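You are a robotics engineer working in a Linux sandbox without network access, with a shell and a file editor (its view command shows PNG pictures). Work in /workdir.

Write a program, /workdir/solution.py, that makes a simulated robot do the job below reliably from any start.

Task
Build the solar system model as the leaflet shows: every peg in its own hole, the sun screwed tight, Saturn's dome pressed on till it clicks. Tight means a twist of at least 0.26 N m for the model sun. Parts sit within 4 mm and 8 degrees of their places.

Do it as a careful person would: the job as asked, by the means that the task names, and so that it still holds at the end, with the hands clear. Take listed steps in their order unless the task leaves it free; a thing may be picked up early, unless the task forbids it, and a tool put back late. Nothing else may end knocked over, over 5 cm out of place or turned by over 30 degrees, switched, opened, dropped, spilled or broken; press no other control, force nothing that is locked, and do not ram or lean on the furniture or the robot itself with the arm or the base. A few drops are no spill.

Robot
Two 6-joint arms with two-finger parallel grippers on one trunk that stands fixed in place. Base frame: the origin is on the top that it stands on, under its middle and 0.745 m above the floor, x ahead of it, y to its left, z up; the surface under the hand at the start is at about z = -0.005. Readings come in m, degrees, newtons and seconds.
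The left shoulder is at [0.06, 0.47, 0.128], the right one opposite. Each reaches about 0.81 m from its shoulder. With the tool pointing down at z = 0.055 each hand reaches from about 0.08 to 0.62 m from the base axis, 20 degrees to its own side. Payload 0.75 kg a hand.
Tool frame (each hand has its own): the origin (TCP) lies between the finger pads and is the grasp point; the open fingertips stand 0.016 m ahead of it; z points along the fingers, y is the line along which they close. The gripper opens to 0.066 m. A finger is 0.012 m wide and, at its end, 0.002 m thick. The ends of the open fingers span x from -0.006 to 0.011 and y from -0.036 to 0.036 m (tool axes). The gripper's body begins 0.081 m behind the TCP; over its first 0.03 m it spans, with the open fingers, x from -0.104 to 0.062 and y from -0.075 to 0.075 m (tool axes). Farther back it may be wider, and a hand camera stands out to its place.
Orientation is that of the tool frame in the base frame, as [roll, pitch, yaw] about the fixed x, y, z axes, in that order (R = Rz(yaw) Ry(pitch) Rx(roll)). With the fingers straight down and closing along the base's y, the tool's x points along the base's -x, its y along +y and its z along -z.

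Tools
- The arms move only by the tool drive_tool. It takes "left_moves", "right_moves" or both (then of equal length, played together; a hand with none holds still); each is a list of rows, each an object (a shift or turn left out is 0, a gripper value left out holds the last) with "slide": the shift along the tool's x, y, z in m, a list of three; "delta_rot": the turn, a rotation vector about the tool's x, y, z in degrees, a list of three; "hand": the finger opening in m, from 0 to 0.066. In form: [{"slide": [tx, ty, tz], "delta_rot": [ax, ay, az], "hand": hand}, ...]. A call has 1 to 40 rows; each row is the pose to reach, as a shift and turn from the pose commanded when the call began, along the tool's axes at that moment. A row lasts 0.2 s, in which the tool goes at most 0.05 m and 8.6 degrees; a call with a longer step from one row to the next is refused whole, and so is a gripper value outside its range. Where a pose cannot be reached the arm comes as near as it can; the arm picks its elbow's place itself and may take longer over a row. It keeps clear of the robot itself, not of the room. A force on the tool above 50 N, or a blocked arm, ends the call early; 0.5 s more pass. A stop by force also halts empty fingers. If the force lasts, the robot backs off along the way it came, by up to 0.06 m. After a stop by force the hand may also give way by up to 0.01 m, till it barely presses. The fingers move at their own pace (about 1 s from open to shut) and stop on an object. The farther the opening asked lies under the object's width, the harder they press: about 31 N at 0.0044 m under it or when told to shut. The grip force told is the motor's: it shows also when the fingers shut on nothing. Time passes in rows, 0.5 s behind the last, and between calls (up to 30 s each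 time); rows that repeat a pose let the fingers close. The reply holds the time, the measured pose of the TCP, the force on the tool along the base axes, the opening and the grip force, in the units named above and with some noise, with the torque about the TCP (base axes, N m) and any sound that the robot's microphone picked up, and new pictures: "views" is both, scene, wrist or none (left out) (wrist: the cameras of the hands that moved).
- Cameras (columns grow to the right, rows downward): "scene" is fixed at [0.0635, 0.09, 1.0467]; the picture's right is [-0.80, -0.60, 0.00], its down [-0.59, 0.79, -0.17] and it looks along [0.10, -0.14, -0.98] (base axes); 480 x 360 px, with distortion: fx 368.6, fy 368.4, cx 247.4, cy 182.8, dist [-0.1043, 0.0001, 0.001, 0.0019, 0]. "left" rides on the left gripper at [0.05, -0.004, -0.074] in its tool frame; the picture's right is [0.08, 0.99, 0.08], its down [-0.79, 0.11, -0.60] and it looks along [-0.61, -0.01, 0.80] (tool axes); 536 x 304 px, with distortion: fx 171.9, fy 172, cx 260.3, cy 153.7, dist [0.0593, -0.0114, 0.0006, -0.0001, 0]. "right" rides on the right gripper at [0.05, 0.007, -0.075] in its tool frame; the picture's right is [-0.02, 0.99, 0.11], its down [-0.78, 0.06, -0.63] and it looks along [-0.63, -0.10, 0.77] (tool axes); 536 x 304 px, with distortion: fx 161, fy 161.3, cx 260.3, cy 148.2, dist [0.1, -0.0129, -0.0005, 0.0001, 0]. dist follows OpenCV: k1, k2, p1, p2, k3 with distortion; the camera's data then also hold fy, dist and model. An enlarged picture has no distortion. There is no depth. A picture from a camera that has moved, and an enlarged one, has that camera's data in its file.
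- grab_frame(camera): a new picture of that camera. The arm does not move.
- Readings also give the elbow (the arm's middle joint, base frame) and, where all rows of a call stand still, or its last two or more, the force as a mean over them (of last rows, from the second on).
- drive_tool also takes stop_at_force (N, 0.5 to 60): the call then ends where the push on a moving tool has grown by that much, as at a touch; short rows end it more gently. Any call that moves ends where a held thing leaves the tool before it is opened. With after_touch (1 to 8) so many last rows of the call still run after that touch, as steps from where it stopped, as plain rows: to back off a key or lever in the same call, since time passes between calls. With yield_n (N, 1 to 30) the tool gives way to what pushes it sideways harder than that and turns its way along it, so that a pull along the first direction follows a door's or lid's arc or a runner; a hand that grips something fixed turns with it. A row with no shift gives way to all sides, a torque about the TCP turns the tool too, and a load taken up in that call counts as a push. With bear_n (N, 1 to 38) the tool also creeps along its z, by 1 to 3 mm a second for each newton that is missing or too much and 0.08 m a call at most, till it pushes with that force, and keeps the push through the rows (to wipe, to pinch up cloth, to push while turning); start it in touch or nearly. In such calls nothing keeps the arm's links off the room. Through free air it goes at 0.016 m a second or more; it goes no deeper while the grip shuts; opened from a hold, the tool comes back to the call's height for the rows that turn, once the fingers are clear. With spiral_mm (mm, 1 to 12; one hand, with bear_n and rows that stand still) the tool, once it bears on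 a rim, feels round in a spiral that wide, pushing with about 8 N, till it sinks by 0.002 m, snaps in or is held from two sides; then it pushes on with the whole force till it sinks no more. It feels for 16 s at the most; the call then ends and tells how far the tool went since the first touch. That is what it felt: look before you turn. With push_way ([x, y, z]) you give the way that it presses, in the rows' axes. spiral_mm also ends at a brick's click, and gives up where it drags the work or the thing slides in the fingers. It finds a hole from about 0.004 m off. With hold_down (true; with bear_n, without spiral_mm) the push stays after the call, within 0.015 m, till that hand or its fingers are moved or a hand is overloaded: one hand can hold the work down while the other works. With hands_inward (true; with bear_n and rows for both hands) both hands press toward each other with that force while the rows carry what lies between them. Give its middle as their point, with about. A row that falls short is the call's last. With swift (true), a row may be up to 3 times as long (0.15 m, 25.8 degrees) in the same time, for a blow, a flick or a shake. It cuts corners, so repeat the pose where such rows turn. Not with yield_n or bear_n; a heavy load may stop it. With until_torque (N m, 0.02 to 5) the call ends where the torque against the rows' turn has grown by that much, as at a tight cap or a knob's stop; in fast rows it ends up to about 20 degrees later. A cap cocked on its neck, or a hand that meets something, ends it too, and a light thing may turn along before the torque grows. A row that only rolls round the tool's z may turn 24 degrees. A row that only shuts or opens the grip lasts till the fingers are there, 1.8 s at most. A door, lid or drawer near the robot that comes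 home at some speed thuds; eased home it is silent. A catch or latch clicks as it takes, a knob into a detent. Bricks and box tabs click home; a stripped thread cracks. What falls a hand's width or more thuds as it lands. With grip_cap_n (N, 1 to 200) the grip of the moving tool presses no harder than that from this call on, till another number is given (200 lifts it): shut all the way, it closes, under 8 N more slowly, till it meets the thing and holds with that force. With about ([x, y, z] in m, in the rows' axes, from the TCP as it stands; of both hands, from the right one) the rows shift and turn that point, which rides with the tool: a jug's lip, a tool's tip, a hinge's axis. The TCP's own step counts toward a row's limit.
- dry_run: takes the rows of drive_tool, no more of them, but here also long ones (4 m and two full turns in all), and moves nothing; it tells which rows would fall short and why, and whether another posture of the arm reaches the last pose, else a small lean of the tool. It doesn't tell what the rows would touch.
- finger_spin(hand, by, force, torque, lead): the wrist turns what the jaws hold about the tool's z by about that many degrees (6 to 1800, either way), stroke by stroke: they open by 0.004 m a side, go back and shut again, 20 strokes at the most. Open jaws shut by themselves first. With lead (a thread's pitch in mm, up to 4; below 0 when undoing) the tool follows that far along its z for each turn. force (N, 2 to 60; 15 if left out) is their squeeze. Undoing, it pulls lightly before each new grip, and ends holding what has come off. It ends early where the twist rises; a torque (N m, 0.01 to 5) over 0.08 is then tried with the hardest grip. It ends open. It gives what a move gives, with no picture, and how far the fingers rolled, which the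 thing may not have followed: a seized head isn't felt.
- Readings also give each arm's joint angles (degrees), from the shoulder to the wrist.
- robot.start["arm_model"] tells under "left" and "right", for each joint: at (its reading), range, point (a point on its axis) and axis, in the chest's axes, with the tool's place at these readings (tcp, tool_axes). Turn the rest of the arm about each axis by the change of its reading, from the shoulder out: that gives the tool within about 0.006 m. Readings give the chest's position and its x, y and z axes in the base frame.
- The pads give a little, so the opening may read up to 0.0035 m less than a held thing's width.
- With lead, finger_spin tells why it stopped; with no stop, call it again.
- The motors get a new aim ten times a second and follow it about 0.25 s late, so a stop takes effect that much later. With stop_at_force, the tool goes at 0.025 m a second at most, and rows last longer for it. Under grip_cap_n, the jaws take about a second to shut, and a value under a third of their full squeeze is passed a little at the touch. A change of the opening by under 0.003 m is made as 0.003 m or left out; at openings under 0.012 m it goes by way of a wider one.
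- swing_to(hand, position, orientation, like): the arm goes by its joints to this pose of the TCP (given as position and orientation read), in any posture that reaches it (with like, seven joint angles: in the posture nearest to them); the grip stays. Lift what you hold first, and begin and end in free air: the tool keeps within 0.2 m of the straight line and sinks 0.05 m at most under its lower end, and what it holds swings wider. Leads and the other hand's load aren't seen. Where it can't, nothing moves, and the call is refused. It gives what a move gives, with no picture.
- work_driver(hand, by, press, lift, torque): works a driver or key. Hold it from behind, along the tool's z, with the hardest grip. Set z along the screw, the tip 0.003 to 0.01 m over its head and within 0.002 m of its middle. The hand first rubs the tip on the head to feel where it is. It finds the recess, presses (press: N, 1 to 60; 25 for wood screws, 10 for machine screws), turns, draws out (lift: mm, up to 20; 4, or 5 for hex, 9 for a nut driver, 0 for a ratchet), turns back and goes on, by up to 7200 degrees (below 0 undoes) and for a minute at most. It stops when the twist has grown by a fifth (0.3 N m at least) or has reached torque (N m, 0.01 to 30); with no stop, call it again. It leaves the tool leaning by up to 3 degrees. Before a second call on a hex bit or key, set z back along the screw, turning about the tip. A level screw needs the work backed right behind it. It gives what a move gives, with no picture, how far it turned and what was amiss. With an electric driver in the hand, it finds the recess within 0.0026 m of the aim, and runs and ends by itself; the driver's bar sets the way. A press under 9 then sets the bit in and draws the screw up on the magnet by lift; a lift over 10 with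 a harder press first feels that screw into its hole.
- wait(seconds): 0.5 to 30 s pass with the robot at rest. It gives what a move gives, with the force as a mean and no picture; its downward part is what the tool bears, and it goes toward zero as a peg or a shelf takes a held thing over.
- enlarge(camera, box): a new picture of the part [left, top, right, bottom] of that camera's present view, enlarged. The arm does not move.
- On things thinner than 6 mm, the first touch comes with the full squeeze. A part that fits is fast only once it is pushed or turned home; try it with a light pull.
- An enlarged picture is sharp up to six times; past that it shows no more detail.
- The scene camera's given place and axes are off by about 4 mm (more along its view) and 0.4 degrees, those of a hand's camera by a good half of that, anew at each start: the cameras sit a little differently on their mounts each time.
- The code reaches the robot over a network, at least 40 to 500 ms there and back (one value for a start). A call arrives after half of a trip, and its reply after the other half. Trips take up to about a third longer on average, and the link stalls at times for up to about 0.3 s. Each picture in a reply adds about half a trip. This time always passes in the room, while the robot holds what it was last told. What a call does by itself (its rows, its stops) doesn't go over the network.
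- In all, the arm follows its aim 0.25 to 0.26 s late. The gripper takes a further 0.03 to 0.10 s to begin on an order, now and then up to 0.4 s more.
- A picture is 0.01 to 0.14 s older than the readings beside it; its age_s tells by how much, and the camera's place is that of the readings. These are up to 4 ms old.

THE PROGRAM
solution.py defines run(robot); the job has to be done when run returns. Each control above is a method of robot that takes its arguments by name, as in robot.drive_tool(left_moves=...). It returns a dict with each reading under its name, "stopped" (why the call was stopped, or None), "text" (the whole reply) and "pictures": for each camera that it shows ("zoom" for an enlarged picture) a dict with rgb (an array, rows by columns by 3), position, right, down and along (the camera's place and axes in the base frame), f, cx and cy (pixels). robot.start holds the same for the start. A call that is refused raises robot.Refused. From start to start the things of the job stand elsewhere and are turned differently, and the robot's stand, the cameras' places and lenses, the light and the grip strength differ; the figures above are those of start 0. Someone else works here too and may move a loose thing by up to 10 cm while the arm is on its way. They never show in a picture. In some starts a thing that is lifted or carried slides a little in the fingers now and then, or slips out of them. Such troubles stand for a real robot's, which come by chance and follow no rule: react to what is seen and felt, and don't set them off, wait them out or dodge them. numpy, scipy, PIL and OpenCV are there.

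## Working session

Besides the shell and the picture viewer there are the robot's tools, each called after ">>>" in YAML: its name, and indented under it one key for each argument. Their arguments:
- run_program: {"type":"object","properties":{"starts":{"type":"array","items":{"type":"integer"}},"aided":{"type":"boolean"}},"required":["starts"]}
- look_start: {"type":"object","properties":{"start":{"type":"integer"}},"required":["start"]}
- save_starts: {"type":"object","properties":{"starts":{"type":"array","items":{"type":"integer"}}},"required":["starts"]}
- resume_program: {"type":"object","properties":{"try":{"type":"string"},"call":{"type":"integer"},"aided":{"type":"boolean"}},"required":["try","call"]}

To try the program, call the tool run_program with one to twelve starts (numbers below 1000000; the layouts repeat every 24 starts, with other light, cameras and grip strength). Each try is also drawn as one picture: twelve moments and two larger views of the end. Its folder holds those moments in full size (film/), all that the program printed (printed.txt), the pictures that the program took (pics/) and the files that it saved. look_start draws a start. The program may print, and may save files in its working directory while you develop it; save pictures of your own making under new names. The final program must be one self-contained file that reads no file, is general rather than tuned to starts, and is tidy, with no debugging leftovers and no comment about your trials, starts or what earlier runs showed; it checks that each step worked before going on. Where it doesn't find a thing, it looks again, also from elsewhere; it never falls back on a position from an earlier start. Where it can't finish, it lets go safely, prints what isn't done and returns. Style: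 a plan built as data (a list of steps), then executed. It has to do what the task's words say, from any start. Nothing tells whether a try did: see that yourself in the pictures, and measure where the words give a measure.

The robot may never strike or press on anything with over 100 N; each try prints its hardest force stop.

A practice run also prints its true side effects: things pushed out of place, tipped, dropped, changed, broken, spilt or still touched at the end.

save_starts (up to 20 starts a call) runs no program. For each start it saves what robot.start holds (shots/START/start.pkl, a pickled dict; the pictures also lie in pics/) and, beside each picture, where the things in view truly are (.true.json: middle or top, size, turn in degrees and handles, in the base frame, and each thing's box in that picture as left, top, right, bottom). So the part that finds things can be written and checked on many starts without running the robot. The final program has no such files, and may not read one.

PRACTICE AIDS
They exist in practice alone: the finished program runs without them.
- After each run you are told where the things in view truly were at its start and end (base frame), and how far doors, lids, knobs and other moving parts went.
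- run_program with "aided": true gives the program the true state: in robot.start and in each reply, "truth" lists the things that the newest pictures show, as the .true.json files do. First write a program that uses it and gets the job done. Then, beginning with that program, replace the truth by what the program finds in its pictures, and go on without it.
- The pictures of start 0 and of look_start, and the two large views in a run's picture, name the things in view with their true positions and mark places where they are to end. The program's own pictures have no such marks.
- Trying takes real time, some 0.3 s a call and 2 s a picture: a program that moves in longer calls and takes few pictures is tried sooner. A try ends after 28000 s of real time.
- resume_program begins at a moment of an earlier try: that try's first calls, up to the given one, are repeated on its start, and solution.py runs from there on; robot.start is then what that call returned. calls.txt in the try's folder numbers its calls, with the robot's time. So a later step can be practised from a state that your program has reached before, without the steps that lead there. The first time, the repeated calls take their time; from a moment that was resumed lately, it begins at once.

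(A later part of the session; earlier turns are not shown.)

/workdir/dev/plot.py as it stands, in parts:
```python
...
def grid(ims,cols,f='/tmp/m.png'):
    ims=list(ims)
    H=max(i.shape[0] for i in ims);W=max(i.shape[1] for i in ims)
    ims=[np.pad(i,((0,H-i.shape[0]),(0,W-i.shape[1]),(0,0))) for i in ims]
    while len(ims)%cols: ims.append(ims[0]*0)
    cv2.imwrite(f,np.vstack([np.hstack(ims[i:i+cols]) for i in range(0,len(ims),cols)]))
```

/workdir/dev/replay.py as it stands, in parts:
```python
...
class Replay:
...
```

>>> run_program:
  starts: [50,57,60,69,54,55,67,52,53,68,56,59]
  aided: true

```text
start 50: the program ran to its end; ended at 179 s after 186 calls; force stops 0; side effects: none; picture: runs/009_start50/film.png
truly, at the start (base frame, m): model mercury middle [0.067, -0.033, 0.023], turned 110.0 degrees; model venus middle [0.418, 0.307, 0.032], turned 101.0 degrees; model earth middle [0.18, -0.097, 0.027], turned 128.0 degrees; model mars middle [0.347, 0.38, 0.008], turned -139.0 degrees; model jupiter middle [0.487, 0.413, 0.034], turned 23.0 degrees; saturn bowl middle [0.325, -0.151, 0.034], turned 52.0 degrees; model uranus middle [0.138, 0.163, 0.029], turned 129.0 degrees; model neptune middle [0.459, 0.345, 0.035], turned -43.0 degrees; model moon middle [0.25, 0.304, 0.029], turned 102.0 degrees; saturn ring middle [0.317, -0.231, 0.017], turned -113.0 degrees; model sun middle [0.391, -0.137, 0.033], turned 148.0 degrees; saturn dome middle [0.4, -0.239, 0.028], turned -96.0 degrees; orbit disc middle [0.35, 0.037, 0.019], turned -96.0 degrees; cream work board middle [0.35, 0.037, 0.01], turned -96.0 degrees; solar system leaflet middle [0.617, 0.003, 0.13], turned -94.0 degrees; pink t-shirt middle [0.329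, -0.439, 0.029], its own corners (two of the hem, then the upper outer ends) [[0.325, -0.518, -0.001], [0.324, -0.445, -0.002], [0.432, -0.4, -0.002], [0.247, -0.485, -0.002]], the middle of its top edge [0.36, -0.358, 0.002], 20% lying open
truly, at the end (base frame, m): model mercury middle [0.067, -0.033, 0.023], turned 110.0 degrees; model venus middle [0.418, 0.307, 0.032], turned 101.0 degrees; model earth middle [0.18, -0.097, 0.027], turned 128.0 degrees; model mars middle [0.347, 0.38, 0.008], turned -139.0 degrees; model jupiter middle [0.487, 0.413, 0.034], turned 23.0 degrees; saturn bowl middle [0.325, -0.151, 0.034], turned 52.0 degrees; model uranus middle [0.138, 0.163, 0.029], turned 129.0 degrees; model neptune middle [0.459, 0.345, 0.035], turned -43.0 degrees; model moon middle [0.25, 0.304, 0.029], turned 102.0 degrees; saturn ring middle [0.317, -0.231, 0.017], turned -113.0 degrees; model sun middle [0.391, -0.137, 0.033], turned 148.0 degrees; saturn dome middle [0.4, -0.239, 0.028], turned -96.0 degrees; pink t-shirt middle [0.329, -0.439, 0.029], its own corners (two of the hem, then the upper outer ends) [[0.325, -0.518, -0.001], [0.324, -0.445, -0.002], [0.432, -0.4, -0.002], [0.247, -0.485, -0.002]], the middle of its top edge [0.36, -0.358, 0.002], 20% lying open

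start 57: the program ran to its end; ended at 97 s after 186 calls; force stops 0; side effects: none; picture: runs/009_start57/film.png
truly, at the start (base frame, m): model mercury middle [0.205, -0.249, 0.023], turned 103.0 degrees; model venus middle [0.286, 0.186, 0.025], turned -97.0 degrees; model earth middle [0.167, -0.284, 0.02], turned -55.0 degrees; model mars middle [0.388, 0.153, 0.024], turned 107.0 degrees; model jupiter middle [0.255, 0.124, 0.033], turned -126.0 degrees; saturn bowl middle [0.297, -0.187, 0.027], turned -66.0 degrees; model uranus middle [0.165, 0.117, 0.028], turned -112.0 degrees; model neptune middle [0.357, 0.178, 0.028], turned -113.0 degrees; model moon middle [0.155, 0.273, 0.002], turned -1.0 degrees; saturn ring middle [0.311, -0.284, 0.011], turned 77.0 degrees; model sun middle [0.433, -0.198, 0.018], turned 0.0 degrees; saturn dome middle [0.391, -0.276, 0.021], turned -85.0 degrees; orbit disc middle [0.291, -0.026, 0.013], turned -85.0 degrees; cream work board middle [0.291, -0.026, 0.005], turned -85.0 degrees; solar system leaflet middle [0.561, -0.018, 0.125], turned -82.0 degrees; pink t-shirt middle [0.366, -0.496, 0.024], its own corners (two of the hem, then the upper outer ends) [[0.378, -0.575, -0.006], [0.363, -0.504, -0.007], [0.459, -0.438, -0.007], [0.295, -0.558, -0.007]], the middle of its top edge [0.38, -0.411, -0.003], 20% lying open
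truly, at the end (base frame, m): model mercury middle [0.205, -0.249, 0.023], turned 103.0 degrees; model venus middle [0.286, 0.186, 0.025], turned -97.0 degrees; model earth middle [0.167, -0.284, 0.02], turned -55.0 degrees; model mars middle [0.388, 0.153, 0.024], turned 107.0 degrees; model jupiter middle [0.255, 0.124, 0.033], turned -126.0 degrees; saturn bowl middle [0.297, -0.187, 0.027], turned -66.0 degrees; model uranus middle [0.165, 0.117, 0.028], turned -112.0 degrees; model neptune middle [0.357, 0.178, 0.028], turned -113.0 degrees; model moon middle [0.155, 0.273, 0.002], turned -1.0 degrees; saturn ring middle [0.311, -0.284, 0.011], turned 77.0 degrees; model sun middle [0.433, -0.198, 0.018], turned 0.0 degrees; saturn dome middle [0.391, -0.276, 0.021], turned -85.0 degrees; pink t-shirt middle [0.366, -0.496, 0.024], its own corners (two of the hem, then the upper outer ends) [[0.378, -0.575, -0.006], [0.363, -0.504, -0.007], [0.459, -0.438, -0.007], [0.295, -0.558, -0.007]], the middle of its top edge [0.38, -0.411, -0.003], 20% lying open

start 60: the program ran to its end; ended at 166 s after 186 calls; force stops 0; side effects: none; picture: runs/009_start60/film.png
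truly, at the start (base frame, m): model mercury middle [0.186, -0.103, 0.021], turned 162.0 degrees; model venus middle [0.377, 0.411, 0.004], turned -4.0 degrees; model earth middle [0.184, 0.026, 0.024], turned 52.0 degrees; model mars middle [0.425, 0.232, 0.028], turned -131.0 degrees; model jupiter middle [0.428, 0.357, 0.037], turned 46.0 degrees; saturn bowl middle [0.351, -0.085, 0.031], turned -58.0 degrees; model uranus middle [0.179, 0.192, 0.027], turned -156.0 degrees; model neptune middle [0.35, 0.366, 0.032], turned -153.0 degrees; model moon middle [0.201, 0.328, 0.026], turned -67.0 degrees; saturn ring middle [0.34, -0.195, 0.015], turned 88.0 degrees; model sun middle [0.431, -0.081, 0.023], turned 130.0 degrees; saturn dome middle [0.422, -0.192, 0.025], turned -88.0 degrees; orbit disc middle [0.335, 0.064, 0.017], turned -88.0 degrees; cream work board middle [0.335, 0.064, 0.008], turned -88.0 degrees; solar system leaflet middle [0.606, 0.071, 0.128], turned -86.0 degrees; pink t-shirt middle [0.384, -0.409, 0.028], its own corners (two of the hem, then the upper outer ends) [[0.392, -0.488, -0.003], [0.38, -0.417, -0.003], [0.481, -0.356, -0.003], [0.31, -0.467, -0.003]], the middle of its top edge [0.403, -0.325, 0.001], 20% lying open
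truly, at the end (base frame, m): model mercury middle [0.186, -0.103, 0.021], turned 162.0 degrees; model venus middle [0.377, 0.411, 0.004], turned -4.0 degrees; model earth middle [0.184, 0.026, 0.024], turned 52.0 degrees; model mars middle [0.425, 0.232, 0.028], turned -131.0 degrees; model jupiter middle [0.428, 0.357, 0.037], turned 46.0 degrees; saturn bowl middle [0.351, -0.085, 0.031], turned -58.0 degrees; model uranus middle [0.179, 0.192, 0.027], turned -156.0 degrees; model neptune middle [0.35, 0.366, 0.032], turned -153.0 degrees; model moon middle [0.201, 0.328, 0.026], turned -67.0 degrees; saturn ring middle [0.34, -0.195, 0.015], turned 88.0 degrees; model sun middle [0.431, -0.081, 0.023], turned 130.0 degrees; saturn dome middle [0.422, -0.192, 0.025], turned -88.0 degrees; pink t-shirt middle [0.384, -0.409, 0.028], its own corners (two of the hem, then the upper outer ends) [[0.392, -0.488, -0.003], [0.38, -0.417, -0.003], [0.481, -0.356, -0.003], [0.31, -0.467, -0.003]], the middle of its top edge [0.403, -0.325, 0.001], 20% lying open; cream work board middle [0.335, 0.064, 0.008], turned -88.0 degrees; orbit disc middle [0.335, 0.064, 0.017], turned -88.0 degrees

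start 69: the program ran to its end; ended at 95 s after 186 calls; force stops 0; side effects: none; picture: runs/009_start69/film.png
truly, at the start (base frame, m): model mercury middle [0.298, -0.307, 0.021], turned 127.0 degrees; model venus middle [0.383, 0.374, 0.005], turned 179.0 degrees; model earth middle [0.174, -0.261, 0.024], turned -134.0 degrees; model mars middle [0.436, 0.251, 0.028], turned 25.0 degrees; model jupiter middle [0.362, 0.265, 0.037], turned -144.0 degrees; saturn bowl middle [0.324, -0.149, 0.031], turned 63.0 degrees; model uranus middle [0.104, 0.104, 0.026], turned 31.0 degrees; model neptune middle [0.444, 0.376, 0.026], turned 107.0 degrees; model moon middle [0.186, 0.284, 0.02], turned 178.0 degrees; saturn ring middle [0.324, -0.229, 0.014], turned 91.0 degrees; model sun middle [0.379, -0.135, 0.023], turned -110.0 degrees; saturn dome middle [0.407, -0.231, 0.025], turned -177.0 degrees; orbit disc middle [0.333, 0.04, 0.016], turned -91.0 degrees; cream work board middle [0.333, 0.04, 0.007], turned -91.0 degrees; solar system leaflet middle [0.612, 0.055, 0.127], turned -91.0 degrees; pink t-shirt middle [0.354, -0.435, 0.026], its own corners (two of the hem, then the upper outer ends) [[0.357, -0.514, -0.004], [0.35, -0.442, -0.005], [0.453, -0.388, -0.005], [0.276, -0.488, -0.005]], the middle of its top edge [0.378, -0.352, -0.001], 20% lying open
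truly, at the end (base frame, m): model mercury middle [0.298, -0.307, 0.021], turned 127.0 degrees; model venus middle [0.383, 0.374, 0.005], turned 179.0 degrees; model earth middle [0.174, -0.261, 0.024], turned -134.0 degrees; model mars middle [0.436, 0.251, 0.028], turned 25.0 degrees; model jupiter middle [0.362, 0.265, 0.037], turned -144.0 degrees; saturn bowl middle [0.324, -0.149, 0.031], turned 63.0 degrees; model uranus middle [0.104, 0.104, 0.026], turned 31.0 degrees; model neptune middle [0.444, 0.376, 0.026], turned 107.0 degrees; model moon middle [0.186, 0.284, 0.02], turned 178.0 degrees; saturn ring middle [0.324, -0.229, 0.014], turned 91.0 degrees; model sun middle [0.379, -0.135, 0.023], turned -110.0 degrees; saturn dome middle [0.407, -0.231, 0.025], turned -177.0 degrees; pink t-shirt middle [0.354, -0.435, 0.026], its own corners (two of the hem, then the upper outer ends) [[0.357, -0.514, -0.004], [0.35, -0.442, -0.005], [0.453, -0.388, -0.005], [0.276, -0.488, -0.005]], the middle of its top edge [0.378, -0.352, -0.001], 20% lying open

start 54: the program ran to its end; ended at 201 s after 186 calls; force stops 0; side effects: none; picture: runs/009_start54/film.png
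truly, at the start (base frame, m): model mercury middle [0.314, 0.333, 0.028], turned -44.0 degrees; model venus middle [0.428, 0.204, 0.03], turned 8.0 degrees; model earth middle [0.169, -0.114, 0.025], turned -104.0 degrees; model mars middle [0.207, -0.259, 0.029], turned -157.0 degrees; model jupiter middle [0.4, 0.37, 0.032], turned -66.0 degrees; saturn bowl middle [0.308, -0.117, 0.032], turned -30.0 degrees; model uranus middle [0.178, 0.186, 0.028], turned -39.0 degrees; model neptune middle [0.445, 0.305, 0.033], turned 55.0 degrees; model moon middle [0.233, 0.378, 0.021], turned -30.0 degrees; saturn ring middle [0.307, -0.231, 0.016], turned -81.0 degrees; model sun middle [0.455, -0.157, 0.023], turned -14.0 degrees; saturn dome middle [0.39, -0.235, 0.026], turned -93.0 degrees; orbit disc middle [0.324, 0.031, 0.018], turned -93.0 degrees; cream work board middle [0.324, 0.031, 0.009], turned -93.0 degrees; solar system leaflet middle [0.597, 0.026, 0.129], turned -92.0 degrees; pink t-shirt middle [0.333, -0.444, 0.028], its own corners (two of the hem, then the upper outer ends) [[0.334, -0.524, -0.002], [0.328, -0.451, -0.002], [0.433, -0.4, -0.003], [0.253, -0.496, -0.003]], the middle of its top edge [0.359, -0.362, 0.001], 20% lying open
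truly, at the end (base frame, m): model mercury middle [0.314, 0.333, 0.028], turned -44.0 degrees; model venus middle [0.428, 0.204, 0.03], turned 8.0 degrees; model earth middle [0.169, -0.114, 0.025], turned -104.0 degrees; model mars middle [0.207, -0.259, 0.029], turned -157.0 degrees; model jupiter middle [0.4, 0.37, 0.032], turned -66.0 degrees; saturn bowl middle [0.308, -0.117, 0.032], turned -30.0 degrees; model uranus middle [0.178, 0.186, 0.028], turned -39.0 degrees; model neptune middle [0.445, 0.305, 0.033], turned 55.0 degrees; model moon middle [0.233, 0.378, 0.021], turned -30.0 degrees; saturn ring middle [0.307, -0.231, 0.016], turned -81.0 degrees; model sun middle [0.455, -0.157, 0.023], turned -14.0 degrees; saturn dome middle [0.39, -0.235, 0.026], turned -93.0 degrees; pink t-shirt middle [0.333, -0.444, 0.028], its own corners (two of the hem, then the upper outer ends) [[0.334, -0.524, -0.002], [0.328, -0.451, -0.002], [0.433, -0.4, -0.003], [0.253, -0.496, -0.003]], the middle of its top edge [0.359, -0.362, 0.001], 20% lying open

start 55: the program ran to its end; ended at 110 s after 186 calls; force stops 0; side effects: none; picture: runs/009_start55/film.png
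truly, at the start (base frame, m): model mercury middle [0.153, -0.342, 0.018], turned -121.0 degrees; model venus middle [0.418, 0.139, 0.027], turned -25.0 degrees; model earth middle [0.249, -0.21, 0.027], turned 59.0 degrees; model mars middle [0.478, 0.186, 0.02], turned 101.0 degrees; model jupiter middle [0.346, 0.245, 0.035], turned -100.0 degrees; saturn bowl middle [0.311, -0.233, 0.028], turned -124.0 degrees; model uranus middle [0.267, 0.136, 0.03], turned 18.0 degrees; model neptune middle [0.431, 0.224, 0.029], turned 74.0 degrees; saturn ring middle [0.302, -0.337, 0.012], turned -99.0 degrees; model sun middle [0.443, -0.235, 0.019], turned -13.0 degrees; saturn dome middle [0.386, -0.34, 0.022], turned -92.0 degrees; orbit disc middle [0.315, -0.07, 0.014], turned -92.0 degrees; cream work board middle [0.315, -0.07, 0.005], turned -92.0 degrees; solar system leaflet middle [0.584, -0.136, 0.125], turned -92.0 degrees; pink t-shirt middle [0.33, -0.545, 0.024], its own corners (two of the hem, then the upper outer ends) [[0.333, -0.625, -0.006], [0.326, -0.552, -0.007], [0.43, -0.499, -0.007], [0.252, -0.598, -0.007]], the middle of its top edge [0.356, -0.462, -0.003], 20% lying open
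truly, at the end (base frame, m): model mercury middle [0.153, -0.342, 0.018], turned -121.0 degrees; model venus middle [0.418, 0.139, 0.027], turned -25.0 degrees; model earth middle [0.249, -0.21, 0.027], turned 59.0 degrees; model mars middle [0.478, 0.186, 0.02], turned 101.0 degrees; model jupiter middle [0.346, 0.245, 0.035], turned -100.0 degrees; saturn bowl middle [0.311, -0.233, 0.028], turned -124.0 degrees; model uranus middle [0.267, 0.136, 0.03], turned 18.0 degrees; model neptune middle [0.431, 0.224, 0.029], turned 74.0 degrees; saturn ring middle [0.302, -0.337, 0.012], turned -99.0 degrees; model sun middle [0.443, -0.235, 0.019], turned -13.0 degrees; saturn dome middle [0.386, -0.34, 0.022], turned -92.0 degrees; pink t-shirt middle [0.33, -0.545, 0.024], its own corners (two of the hem, then the upper outer ends) [[0.333, -0.625, -0.006], [0.326, -0.552, -0.007], [0.43, -0.499, -0.007], [0.252, -0.598, -0.007]], the middle of its top edge [0.356, -0.462, -0.003], 20% lying open; orbit disc middle [0.315, -0.07, 0.014], turned -92.0 degrees; cream work board middle [0.315, -0.07, 0.005], turned -92.0 degrees; solar system leaflet middle [0.584, -0.136, 0.125], turned -92.0 degrees

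start 67: the program ran to its end; ended at 95 s after 186 calls; force stops 0; side effects: none; picture: runs/009_start67/film.png
truly, at the start (base frame, m): model mercury middle [0.11, -0.16, 0.017], turned -153.0 degrees; model venus middle [0.371, 0.227, 0.025], turned -121.0 degrees; model earth middle [0.158, -0.173, 0.026], turned 46.0 degrees; model mars middle [0.296, 0.287, 0.018], turned -167.0 degrees; model jupiter middle [0.322, 0.125, 0.033], turned -100.0 degrees; saturn bowl middle [0.339, -0.224, 0.027], turned -23.0 degrees; model uranus middle [0.192, 0.141, 0.028], turned 36.0 degrees; model neptune middle [0.474, 0.229, 0.022], turned 55.0 degrees; model moon middle [0.147, 0.303, 0.017], turned -100.0 degrees; saturn ring middle [0.273, -0.317, 0.011], turned 102.0 degrees; model sun middle [0.413, -0.242, 0.018], turned 32.0 degrees; saturn dome middle [0.354, -0.322, 0.021], turned -94.0 degrees; orbit disc middle [0.294, -0.058, 0.013], turned -94.0 degrees; cream work board middle [0.294, -0.058, 0.004], turned -94.0 degrees; solar system leaflet middle [0.564, -0.092, 0.125], turned -95.0 degrees; pink t-shirt middle [0.294, -0.534, 0.024], its own corners (two of the hem, then the upper outer ends) [[0.294, -0.613, -0.007], [0.29, -0.541, -0.007], [0.395, -0.491, -0.007], [0.214, -0.584, -0.007]], the middle of its top edge [0.322, -0.452, -0.003], 20% lying open
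truly, at the end (base frame, m): model mercury middle [0.11, -0.16, 0.017], turned -153.0 degrees; model venus middle [0.371, 0.227, 0.025], turned -121.0 degrees; model earth middle [0.158, -0.173, 0.026], turned 46.0 degrees; model mars middle [0.296, 0.287, 0.018], turned -167.0 degrees; model jupiter middle [0.322, 0.125, 0.033], turned -100.0 degrees; saturn bowl middle [0.339, -0.224, 0.027], turned -23.0 degrees; model uranus middle [0.192, 0.141, 0.028], turned 36.0 degrees; model neptune middle [0.474, 0.229, 0.022], turned 55.0 degrees; model moon middle [0.147, 0.303, 0.017], turned -100.0 degrees; saturn ring middle [0.273, -0.317, 0.011], turned 102.0 degrees; model sun middle [0.413, -0.242, 0.018], turned 32.0 degrees; saturn dome middle [0.354, -0.322, 0.021], turned -94.0 degrees; pink t-shirt middle [0.294, -0.534, 0.024], its own corners (two of the hem, then the upper outer ends) [[0.294, -0.613, -0.007], [0.29, -0.541, -0.007], [0.395, -0.491, -0.007], [0.214, -0.584, -0.007]], the middle of its top edge [0.322, -0.452, -0.003], 20% lying open; orbit disc middle [0.294, -0.058, 0.013], turned -94.0 degrees

start 52: the program ran to its end; ended at 159 s after 186 calls; force stops 0; side effects: none; picture: runs/009_start52/film.png
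truly, at the start (base frame, m): model venus middle [0.343, 0.201, 0.031], turned -51.0 degrees; model earth middle [0.173, -0.219, 0.026], turned 177.0 degrees; model mars middle [0.296, 0.3, 0.024], turned -174.0 degrees; model jupiter middle [0.307, -0.209, 0.039], turned 28.0 degrees; saturn bowl middle [0.449, 0.154, 0.033], turned -48.0 degrees; model uranus middle [0.129, 0.024, 0.029], turned -75.0 degrees; model neptune middle [0.455, 0.224, 0.034], turned 54.0 degrees; model moon middle [0.203, 0.197, 0.028], turned 173.0 degrees; saturn ring middle [0.303, -0.303, 0.017], turned 73.0 degrees; model sun middle [0.372, -0.25, 0.033], turned 160.0 degrees; saturn dome middle [0.384, -0.306, 0.027], turned -92.0 degrees; orbit disc middle [0.316, -0.045, 0.019], turned -92.0 degrees; cream work board middle [0.316, -0.045, 0.01], turned -92.0 degrees; pink t-shirt middle [0.332, -0.521, 0.03], its own corners (two of the hem, then the upper outer ends) [[0.334, -0.6, -0.001], [0.328, -0.527, -0.001], [0.432, -0.474, -0.001], [0.253, -0.573, -0.001]], the middle of its top edge [0.357, -0.438, 0.003], 20% lying open; solar system leaflet middle [0.586, -0.029, 0.131], turned -92.0 degrees
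truly, at the end (base frame, m): model venus middle [0.343, 0.201, 0.031], turned -51.0 degrees; model earth middle [0.173, -0.219, 0.026], turned 177.0 degrees; model mars middle [0.296, 0.3, 0.024], turned -174.0 degrees; model jupiter middle [0.307, -0.209, 0.039], turned 28.0 degrees; saturn bowl middle [0.449, 0.154, 0.033], turned -48.0 degrees; model uranus middle [0.129, 0.024, 0.029], turned -75.0 degrees; model neptune middle [0.455, 0.224, 0.034], turned 54.0 degrees; model moon middle [0.203, 0.197, 0.028], turned 173.0 degrees; saturn ring middle [0.303, -0.303, 0.017], turned 73.0 degrees; model sun middle [0.372, -0.25, 0.033], turned 160.0 degrees; saturn dome middle [0.384, -0.306, 0.027], turned -92.0 degrees; pink t-shirt middle [0.332, -0.521, 0.03], its own corners (two of the hem, then the upper outer ends) [[0.334, -0.6, -0.001], [0.328, -0.527, -0.001], [0.432, -0.474, -0.001], [0.253, -0.573, -0.001]], the middle of its top edge [0.357, -0.438, 0.003], 20% lying open

start 53: the program ran to its end; ended at 137 s after 186 calls; force stops 0; side effects: none; picture: runs/009_start53/film.png
truly, at the start (base frame, m): model mercury middle [0.157, 0.224, 0.025], turned 104.0 degrees; model venus middle [0.364, 0.097, 0.028], turned -59.0 degrees; model earth middle [0.112, -0.091, 0.023], turned -23.0 degrees; model mars middle [0.42, 0.269, 0.021], turned 179.0 degrees; model jupiter middle [0.266, -0.245, 0.035], turned -36.0 degrees; saturn bowl middle [0.241, 0.225, 0.029], turned 50.0 degrees; model uranus middle [0.375, 0.238, 0.031], turned -172.0 degrees; model neptune middle [0.14, 0.153, 0.03], turned 124.0 degrees; model moon middle [0.221, -0.278, 0.025], turned -168.0 degrees; saturn ring middle [0.268, -0.321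, 0.014], turned -85.0 degrees; model sun middle [0.363, -0.235, 0.022], turned -165.0 degrees; saturn dome middle [0.348, -0.318, 0.024], turned -88.0 degrees; orbit disc middle [0.266, -0.067, 0.016], turned -88.0 degrees; solar system leaflet middle [0.528, -0.102, 0.128], turned -88.0 degrees; cream work board middle [0.266, -0.067, 0.007], turned -88.0 degrees
truly, at the end (base frame, m): model mercury middle [0.157, 0.224, 0.025], turned 104.0 degrees; model venus middle [0.364, 0.097, 0.028], turned -59.0 degrees; model earth middle [0.112, -0.091, 0.023], turned -23.0 degrees; model mars middle [0.42, 0.269, 0.021], turned 179.0 degrees; model jupiter middle [0.266, -0.245, 0.035], turned -36.0 degrees; saturn bowl middle [0.241, 0.225, 0.029], turned 50.0 degrees; model uranus middle [0.375, 0.238, 0.031], turned -172.0 degrees; model neptune middle [0.14, 0.153, 0.03], turned 124.0 degrees; model moon middle [0.221, -0.278, 0.025], turned -168.0 degrees; saturn ring middle [0.268, -0.321, 0.014], turned -85.0 degrees; model sun middle [0.363, -0.235, 0.022], turned -165.0 degrees; saturn dome middle [0.348, -0.318, 0.024], turned -88.0 degrees; pink t-shirt middle [0.31, -0.541, 0.027], its own corners (two of the hem, then the upper outer ends) [[0.317, -0.62, -0.004], [0.306, -0.548, -0.004], [0.407, -0.489, -0.004], [0.235, -0.598, -0.004]], the middle of its top edge [0.33, -0.456, 0.0], 20% lying open; orbit disc middle [0.266, -0.067, 0.016], turned -88.0 degrees; solar system leaflet middle [0.528, -0.102, 0.128], turned -88.0 degrees; cream work board middle [0.266, -0.067, 0.007], turned -88.0 degrees

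start 68: the program ran to its end; ended at 137 s after 186 calls; force stops 0; side effects: none; picture: runs/009_start68/film.png
truly, at the start (base frame, m): model mercury middle [0.146, -0.134, 0.023], turned 55.0 degrees; model venus middle [0.402, 0.386, 0.025], turned -3.0 degrees; model earth middle [0.215, -0.277, 0.026], turned -28.0 degrees; model mars middle [0.477, 0.286, 0.03], turned -13.0 degrees; model jupiter middle [0.366, -0.09, 0.038], turned 50.0 degrees; saturn bowl middle [0.325, 0.344, 0.033], turned 1.0 degrees; model uranus middle [0.172, 0.156, 0.028], turned -171.0 degrees; model neptune middle [0.485, 0.186, 0.034], turned 84.0 degrees; saturn ring middle [0.337, -0.191, 0.017], turned 87.0 degrees; model sun middle [0.429, -0.105, 0.033], turned 154.0 degrees; saturn dome middle [0.415, -0.195, 0.027], turned -93.0 degrees; orbit disc middle [0.353, 0.059, 0.019], turned -93.0 degrees; cream work board middle [0.353, 0.059, 0.011], turned -93.0 degrees; solar system leaflet middle [0.599, 0.114, 0.131], turned -93.0 degrees; pink t-shirt middle [0.362, -0.417, 0.031], its own corners (two of the hem, then the upper outer ends) [[0.363, -0.496, 0.0], [0.357, -0.424, 0.0], [0.462, -0.372, 0.0], [0.282, -0.468, 0.0]], the middle of its top edge [0.388, -0.334, 0.004], 20% lying open
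truly, at the end (base frame, m): model mercury middle [0.146, -0.134, 0.023], turned 55.0 degrees; model venus middle [0.402, 0.386, 0.025], turned -3.0 degrees; model earth middle [0.215, -0.277, 0.026], turned -28.0 degrees; model mars middle [0.477, 0.286, 0.03], turned -13.0 degrees; model jupiter middle [0.366, -0.09, 0.038], turned 50.0 degrees; saturn bowl middle [0.325, 0.344, 0.033], turned 1.0 degrees; model uranus middle [0.172, 0.156, 0.028], turned -171.0 degrees; model neptune middle [0.485, 0.186, 0.034], turned 84.0 degrees; model moon middle [0.241, 0.308, 0.028], turned 173.0 degrees; saturn ring middle [0.337, -0.191, 0.017], turned 87.0 degrees; model sun middle [0.429, -0.105, 0.033], turned 154.0 degrees; saturn dome middle [0.415, -0.195, 0.027], turned -93.0 degrees; pink t-shirt middle [0.362, -0.417, 0.031], its own corners (two of the hem, then the upper outer ends) [[0.363, -0.496, 0.0], [0.357, -0.424, 0.0], [0.462, -0.372, 0.0], [0.282, -0.468, 0.0]], the middle of its top edge [0.388, -0.334, 0.004], 20% lying open; cream work board middle [0.353, 0.059, 0.011], turned -93.0 degrees; orbit disc middle [0.353, 0.059, 0.019], turned -93.0 degrees

start 56: the program ran to its end; ended at 102 s after 186 calls; force stops 0; side effects: none; picture: runs/009_start56/film.png
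truly, at the start (base frame, m): model mercury middle [0.25, -0.221, 0.024], turned 60.0 degrees; model venus middle [0.349, 0.282, 0.027], turned -171.0 degrees; model earth middle [0.185, -0.146, 0.022], turned 3.0 degrees; model mars middle [0.382, 0.319, 0.02], turned -159.0 degrees; model jupiter middle [0.484, -0.231, 0.034], turned -167.0 degrees; saturn bowl middle [0.341, 0.115, 0.028], turned -2.0 degrees; model uranus middle [0.157, 0.094, 0.024], turned 116.0 degrees; model neptune middle [0.435, 0.309, 0.023], turned -161.0 degrees; model moon middle [0.252, 0.237, 0.023], turned -27.0 degrees; saturn ring middle [0.353, -0.29, 0.012], turned -95.0 degrees; model sun middle [0.412, -0.221, 0.028], turned -47.0 degrees; saturn dome middle [0.434, -0.281, 0.022], turned -83.0 degrees; orbit disc middle [0.327, -0.032, 0.014], turned -83.0 degrees; cream work board middle [0.327, -0.032, 0.006], turned -83.0 degrees; solar system leaflet middle [0.6, -0.016, 0.126], turned -84.0 degrees; pink t-shirt middle [0.414, -0.5, 0.025], its own corners (two of the hem, then the upper outer ends) [[0.428, -0.578, -0.005], [0.411, -0.508, -0.006], [0.506, -0.44, -0.006], [0.344, -0.564, -0.006]], the middle of its top edge [0.426, -0.415, -0.002], 20% lying open
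truly, at the end (base frame, m): model mercury middle [0.25, -0.221, 0.024], turned 60.0 degrees; model venus middle [0.349, 0.282, 0.027], turned -171.0 degrees; model earth middle [0.185, -0.146, 0.022], turned 3.0 degrees; model mars middle [0.382, 0.319, 0.02], turned -159.0 degrees; model jupiter middle [0.484, -0.231, 0.034], turned -167.0 degrees; saturn bowl middle [0.341, 0.115, 0.028], turned -2.0 degrees; model uranus middle [0.157, 0.094, 0.024], turned 116.0 degrees; model neptune middle [0.435, 0.309, 0.023], turned -161.0 degrees; model moon middle [0.252, 0.237, 0.023], turned -27.0 degrees; saturn ring middle [0.353, -0.29, 0.012], turned -95.0 degrees; model sun middle [0.412, -0.221, 0.028], turned -47.0 degrees; saturn dome middle [0.434, -0.281, 0.022], turned -83.0 degrees; pink t-shirt middle [0.414, -0.5, 0.025], its own corners (two of the hem, then the upper outer ends) [[0.428, -0.578, -0.005], [0.411, -0.508, -0.006], [0.506, -0.44, -0.006], [0.344, -0.564, -0.006]], the middle of its top edge [0.426, -0.415, -0.002], 20% lying open

start 59: the program ran to its end; ended at 115 s after 186 calls; force stops 0; side effects: none; picture: runs/009_start59/film.png
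truly, at the start (base frame, m): model mercury middle [0.227, -0.198, 0.031], turned 63.0 degrees; model venus middle [0.346, 0.325, 0.033], turned -60.0 degrees; model earth middle [0.153, 0.023, 0.028], turned -14.0 degrees; model mars middle [0.45, 0.346, 0.026], turned -82.0 degrees; model jupiter middle [0.454, 0.219, 0.041], turned -141.0 degrees; saturn bowl middle [0.332, -0.179, 0.035], turned 57.0 degrees; model uranus middle [0.317, 0.203, 0.036], turned 170.0 degrees; model neptune middle [0.396, 0.311, 0.036], turned 64.0 degrees; model moon middle [0.153, -0.05, 0.024], turned -128.0 degrees; saturn ring middle [0.318, -0.238, 0.019], turned 88.0 degrees; model sun middle [0.403, -0.137, 0.035], turned -59.0 degrees; saturn dome middle [0.4, -0.242, 0.029], turned -93.0 degrees; orbit disc middle [0.337, 0.023, 0.021], turned -93.0 degrees; cream work board middle [0.337, 0.023, 0.012], turned -93.0 degrees; solar system leaflet middle [0.601, 0.009, 0.132], turned -93.0 degrees; pink t-shirt middle [0.342, -0.453, 0.031], its own corners (two of the hem, then the upper outer ends) [[0.343, -0.532, 0.001], [0.338, -0.459, 0.001], [0.443, -0.409, 0.0], [0.263, -0.503, 0.0]], the middle of its top edge [0.369, -0.37, 0.004], 20% lying open
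truly, at the end (base frame, m): model mercury middle [0.227, -0.198, 0.031], turned 63.0 degrees; model venus middle [0.346, 0.325, 0.033], turned -60.0 degrees; model earth middle [0.153, 0.023, 0.028], turned -14.0 degrees; model jupiter middle [0.454, 0.219, 0.041], turned -141.0 degrees; saturn bowl middle [0.332, -0.179, 0.035], turned 57.0 degrees; model uranus middle [0.317, 0.203, 0.036], turned 170.0 degrees; model neptune middle [0.396, 0.311, 0.036], turned 64.0 degrees; model moon middle [0.153, -0.05, 0.024], turned -128.0 degrees; saturn ring middle [0.318, -0.238, 0.019], turned 88.0 degrees; model sun middle [0.403, -0.137, 0.035], turned -59.0 degrees; saturn dome middle [0.4, -0.242, 0.029], turned -93.0 degrees; pink t-shirt middle [0.342, -0.453, 0.031], its own corners (two of the hem, then the upper outer ends) [[0.343, -0.532, 0.001], [0.338, -0.459, 0.001], [0.443, -0.409, 0.0], [0.263, -0.503, 0.0]], the middle of its top edge [0.369, -0.37, 0.004], 20% lying open
```

```bash
cd /workdir; grep -c "pred err" runs/009*/dbg.txt | tr '\n' ' '; grep -h "no disc\|Error\|>>" runs/009*/dbg.txt | head -5; cat > /tmp/lf.py <<'E'
import sys; sys.path.insert(0,'/workdir/dev')
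from replay import *; from plot import *
ims=[]
for run in sorted(glob.glob('runs/00[89]*')):
    rb=Replay(run); i=min(rb.files); 
    if rb.log[i][1]['camera']!='scene': continue
    c=rb.log[i][2]['pictures']['zoom']; t=rb.truth['leaflet']; a=np.radians(t['yaw']); ex=np.array([np.cos(a),np.sin(a),0]); ey=np.array([-np.sin(a),np.cos(a),0])
    up=ey*.454+[0,0,.891]; o=np.array([*t['centre'][:2],t['foot_top_z'][0]])-.0965*ey
    u,v=np.meshgrid(np.linspace(-.22,.22,460),np.linspace(.27,.07,209)); X=o+u[...,None]*ex+v[...,None]*up-c['position']; z=X@c['along']
    ims.append(cv2.remap(cv2.imread(rb.files[i]),(c['cx']+c['f']*(X@c['right'])/z).astype('f4'),(c['cy']+c['f']*(X@c['down'])/z).astype('f4'),cv2.INTER_CUBIC))
grid(ims[:12],3)
E
python3 /tmp/lf.py 2>&1 | tail -3
```

```text
runs/009_start50/dbg.txt:16 runs/009_start52/dbg.txt:18 runs/009_start53/dbg.txt:18 runs/009_start54/dbg.txt:19 runs/009_start55/dbg.txt:18 runs/009_start56/dbg.txt:19 runs/009_start57/dbg.txt:19 runs/009_start59/dbg.txt:19 runs/009_start60/dbg.txt:18 runs/009_start67/dbg.txt:18 runs/009_start68/dbg.txt:16 runs/009_start69/dbg.txt:17 
```

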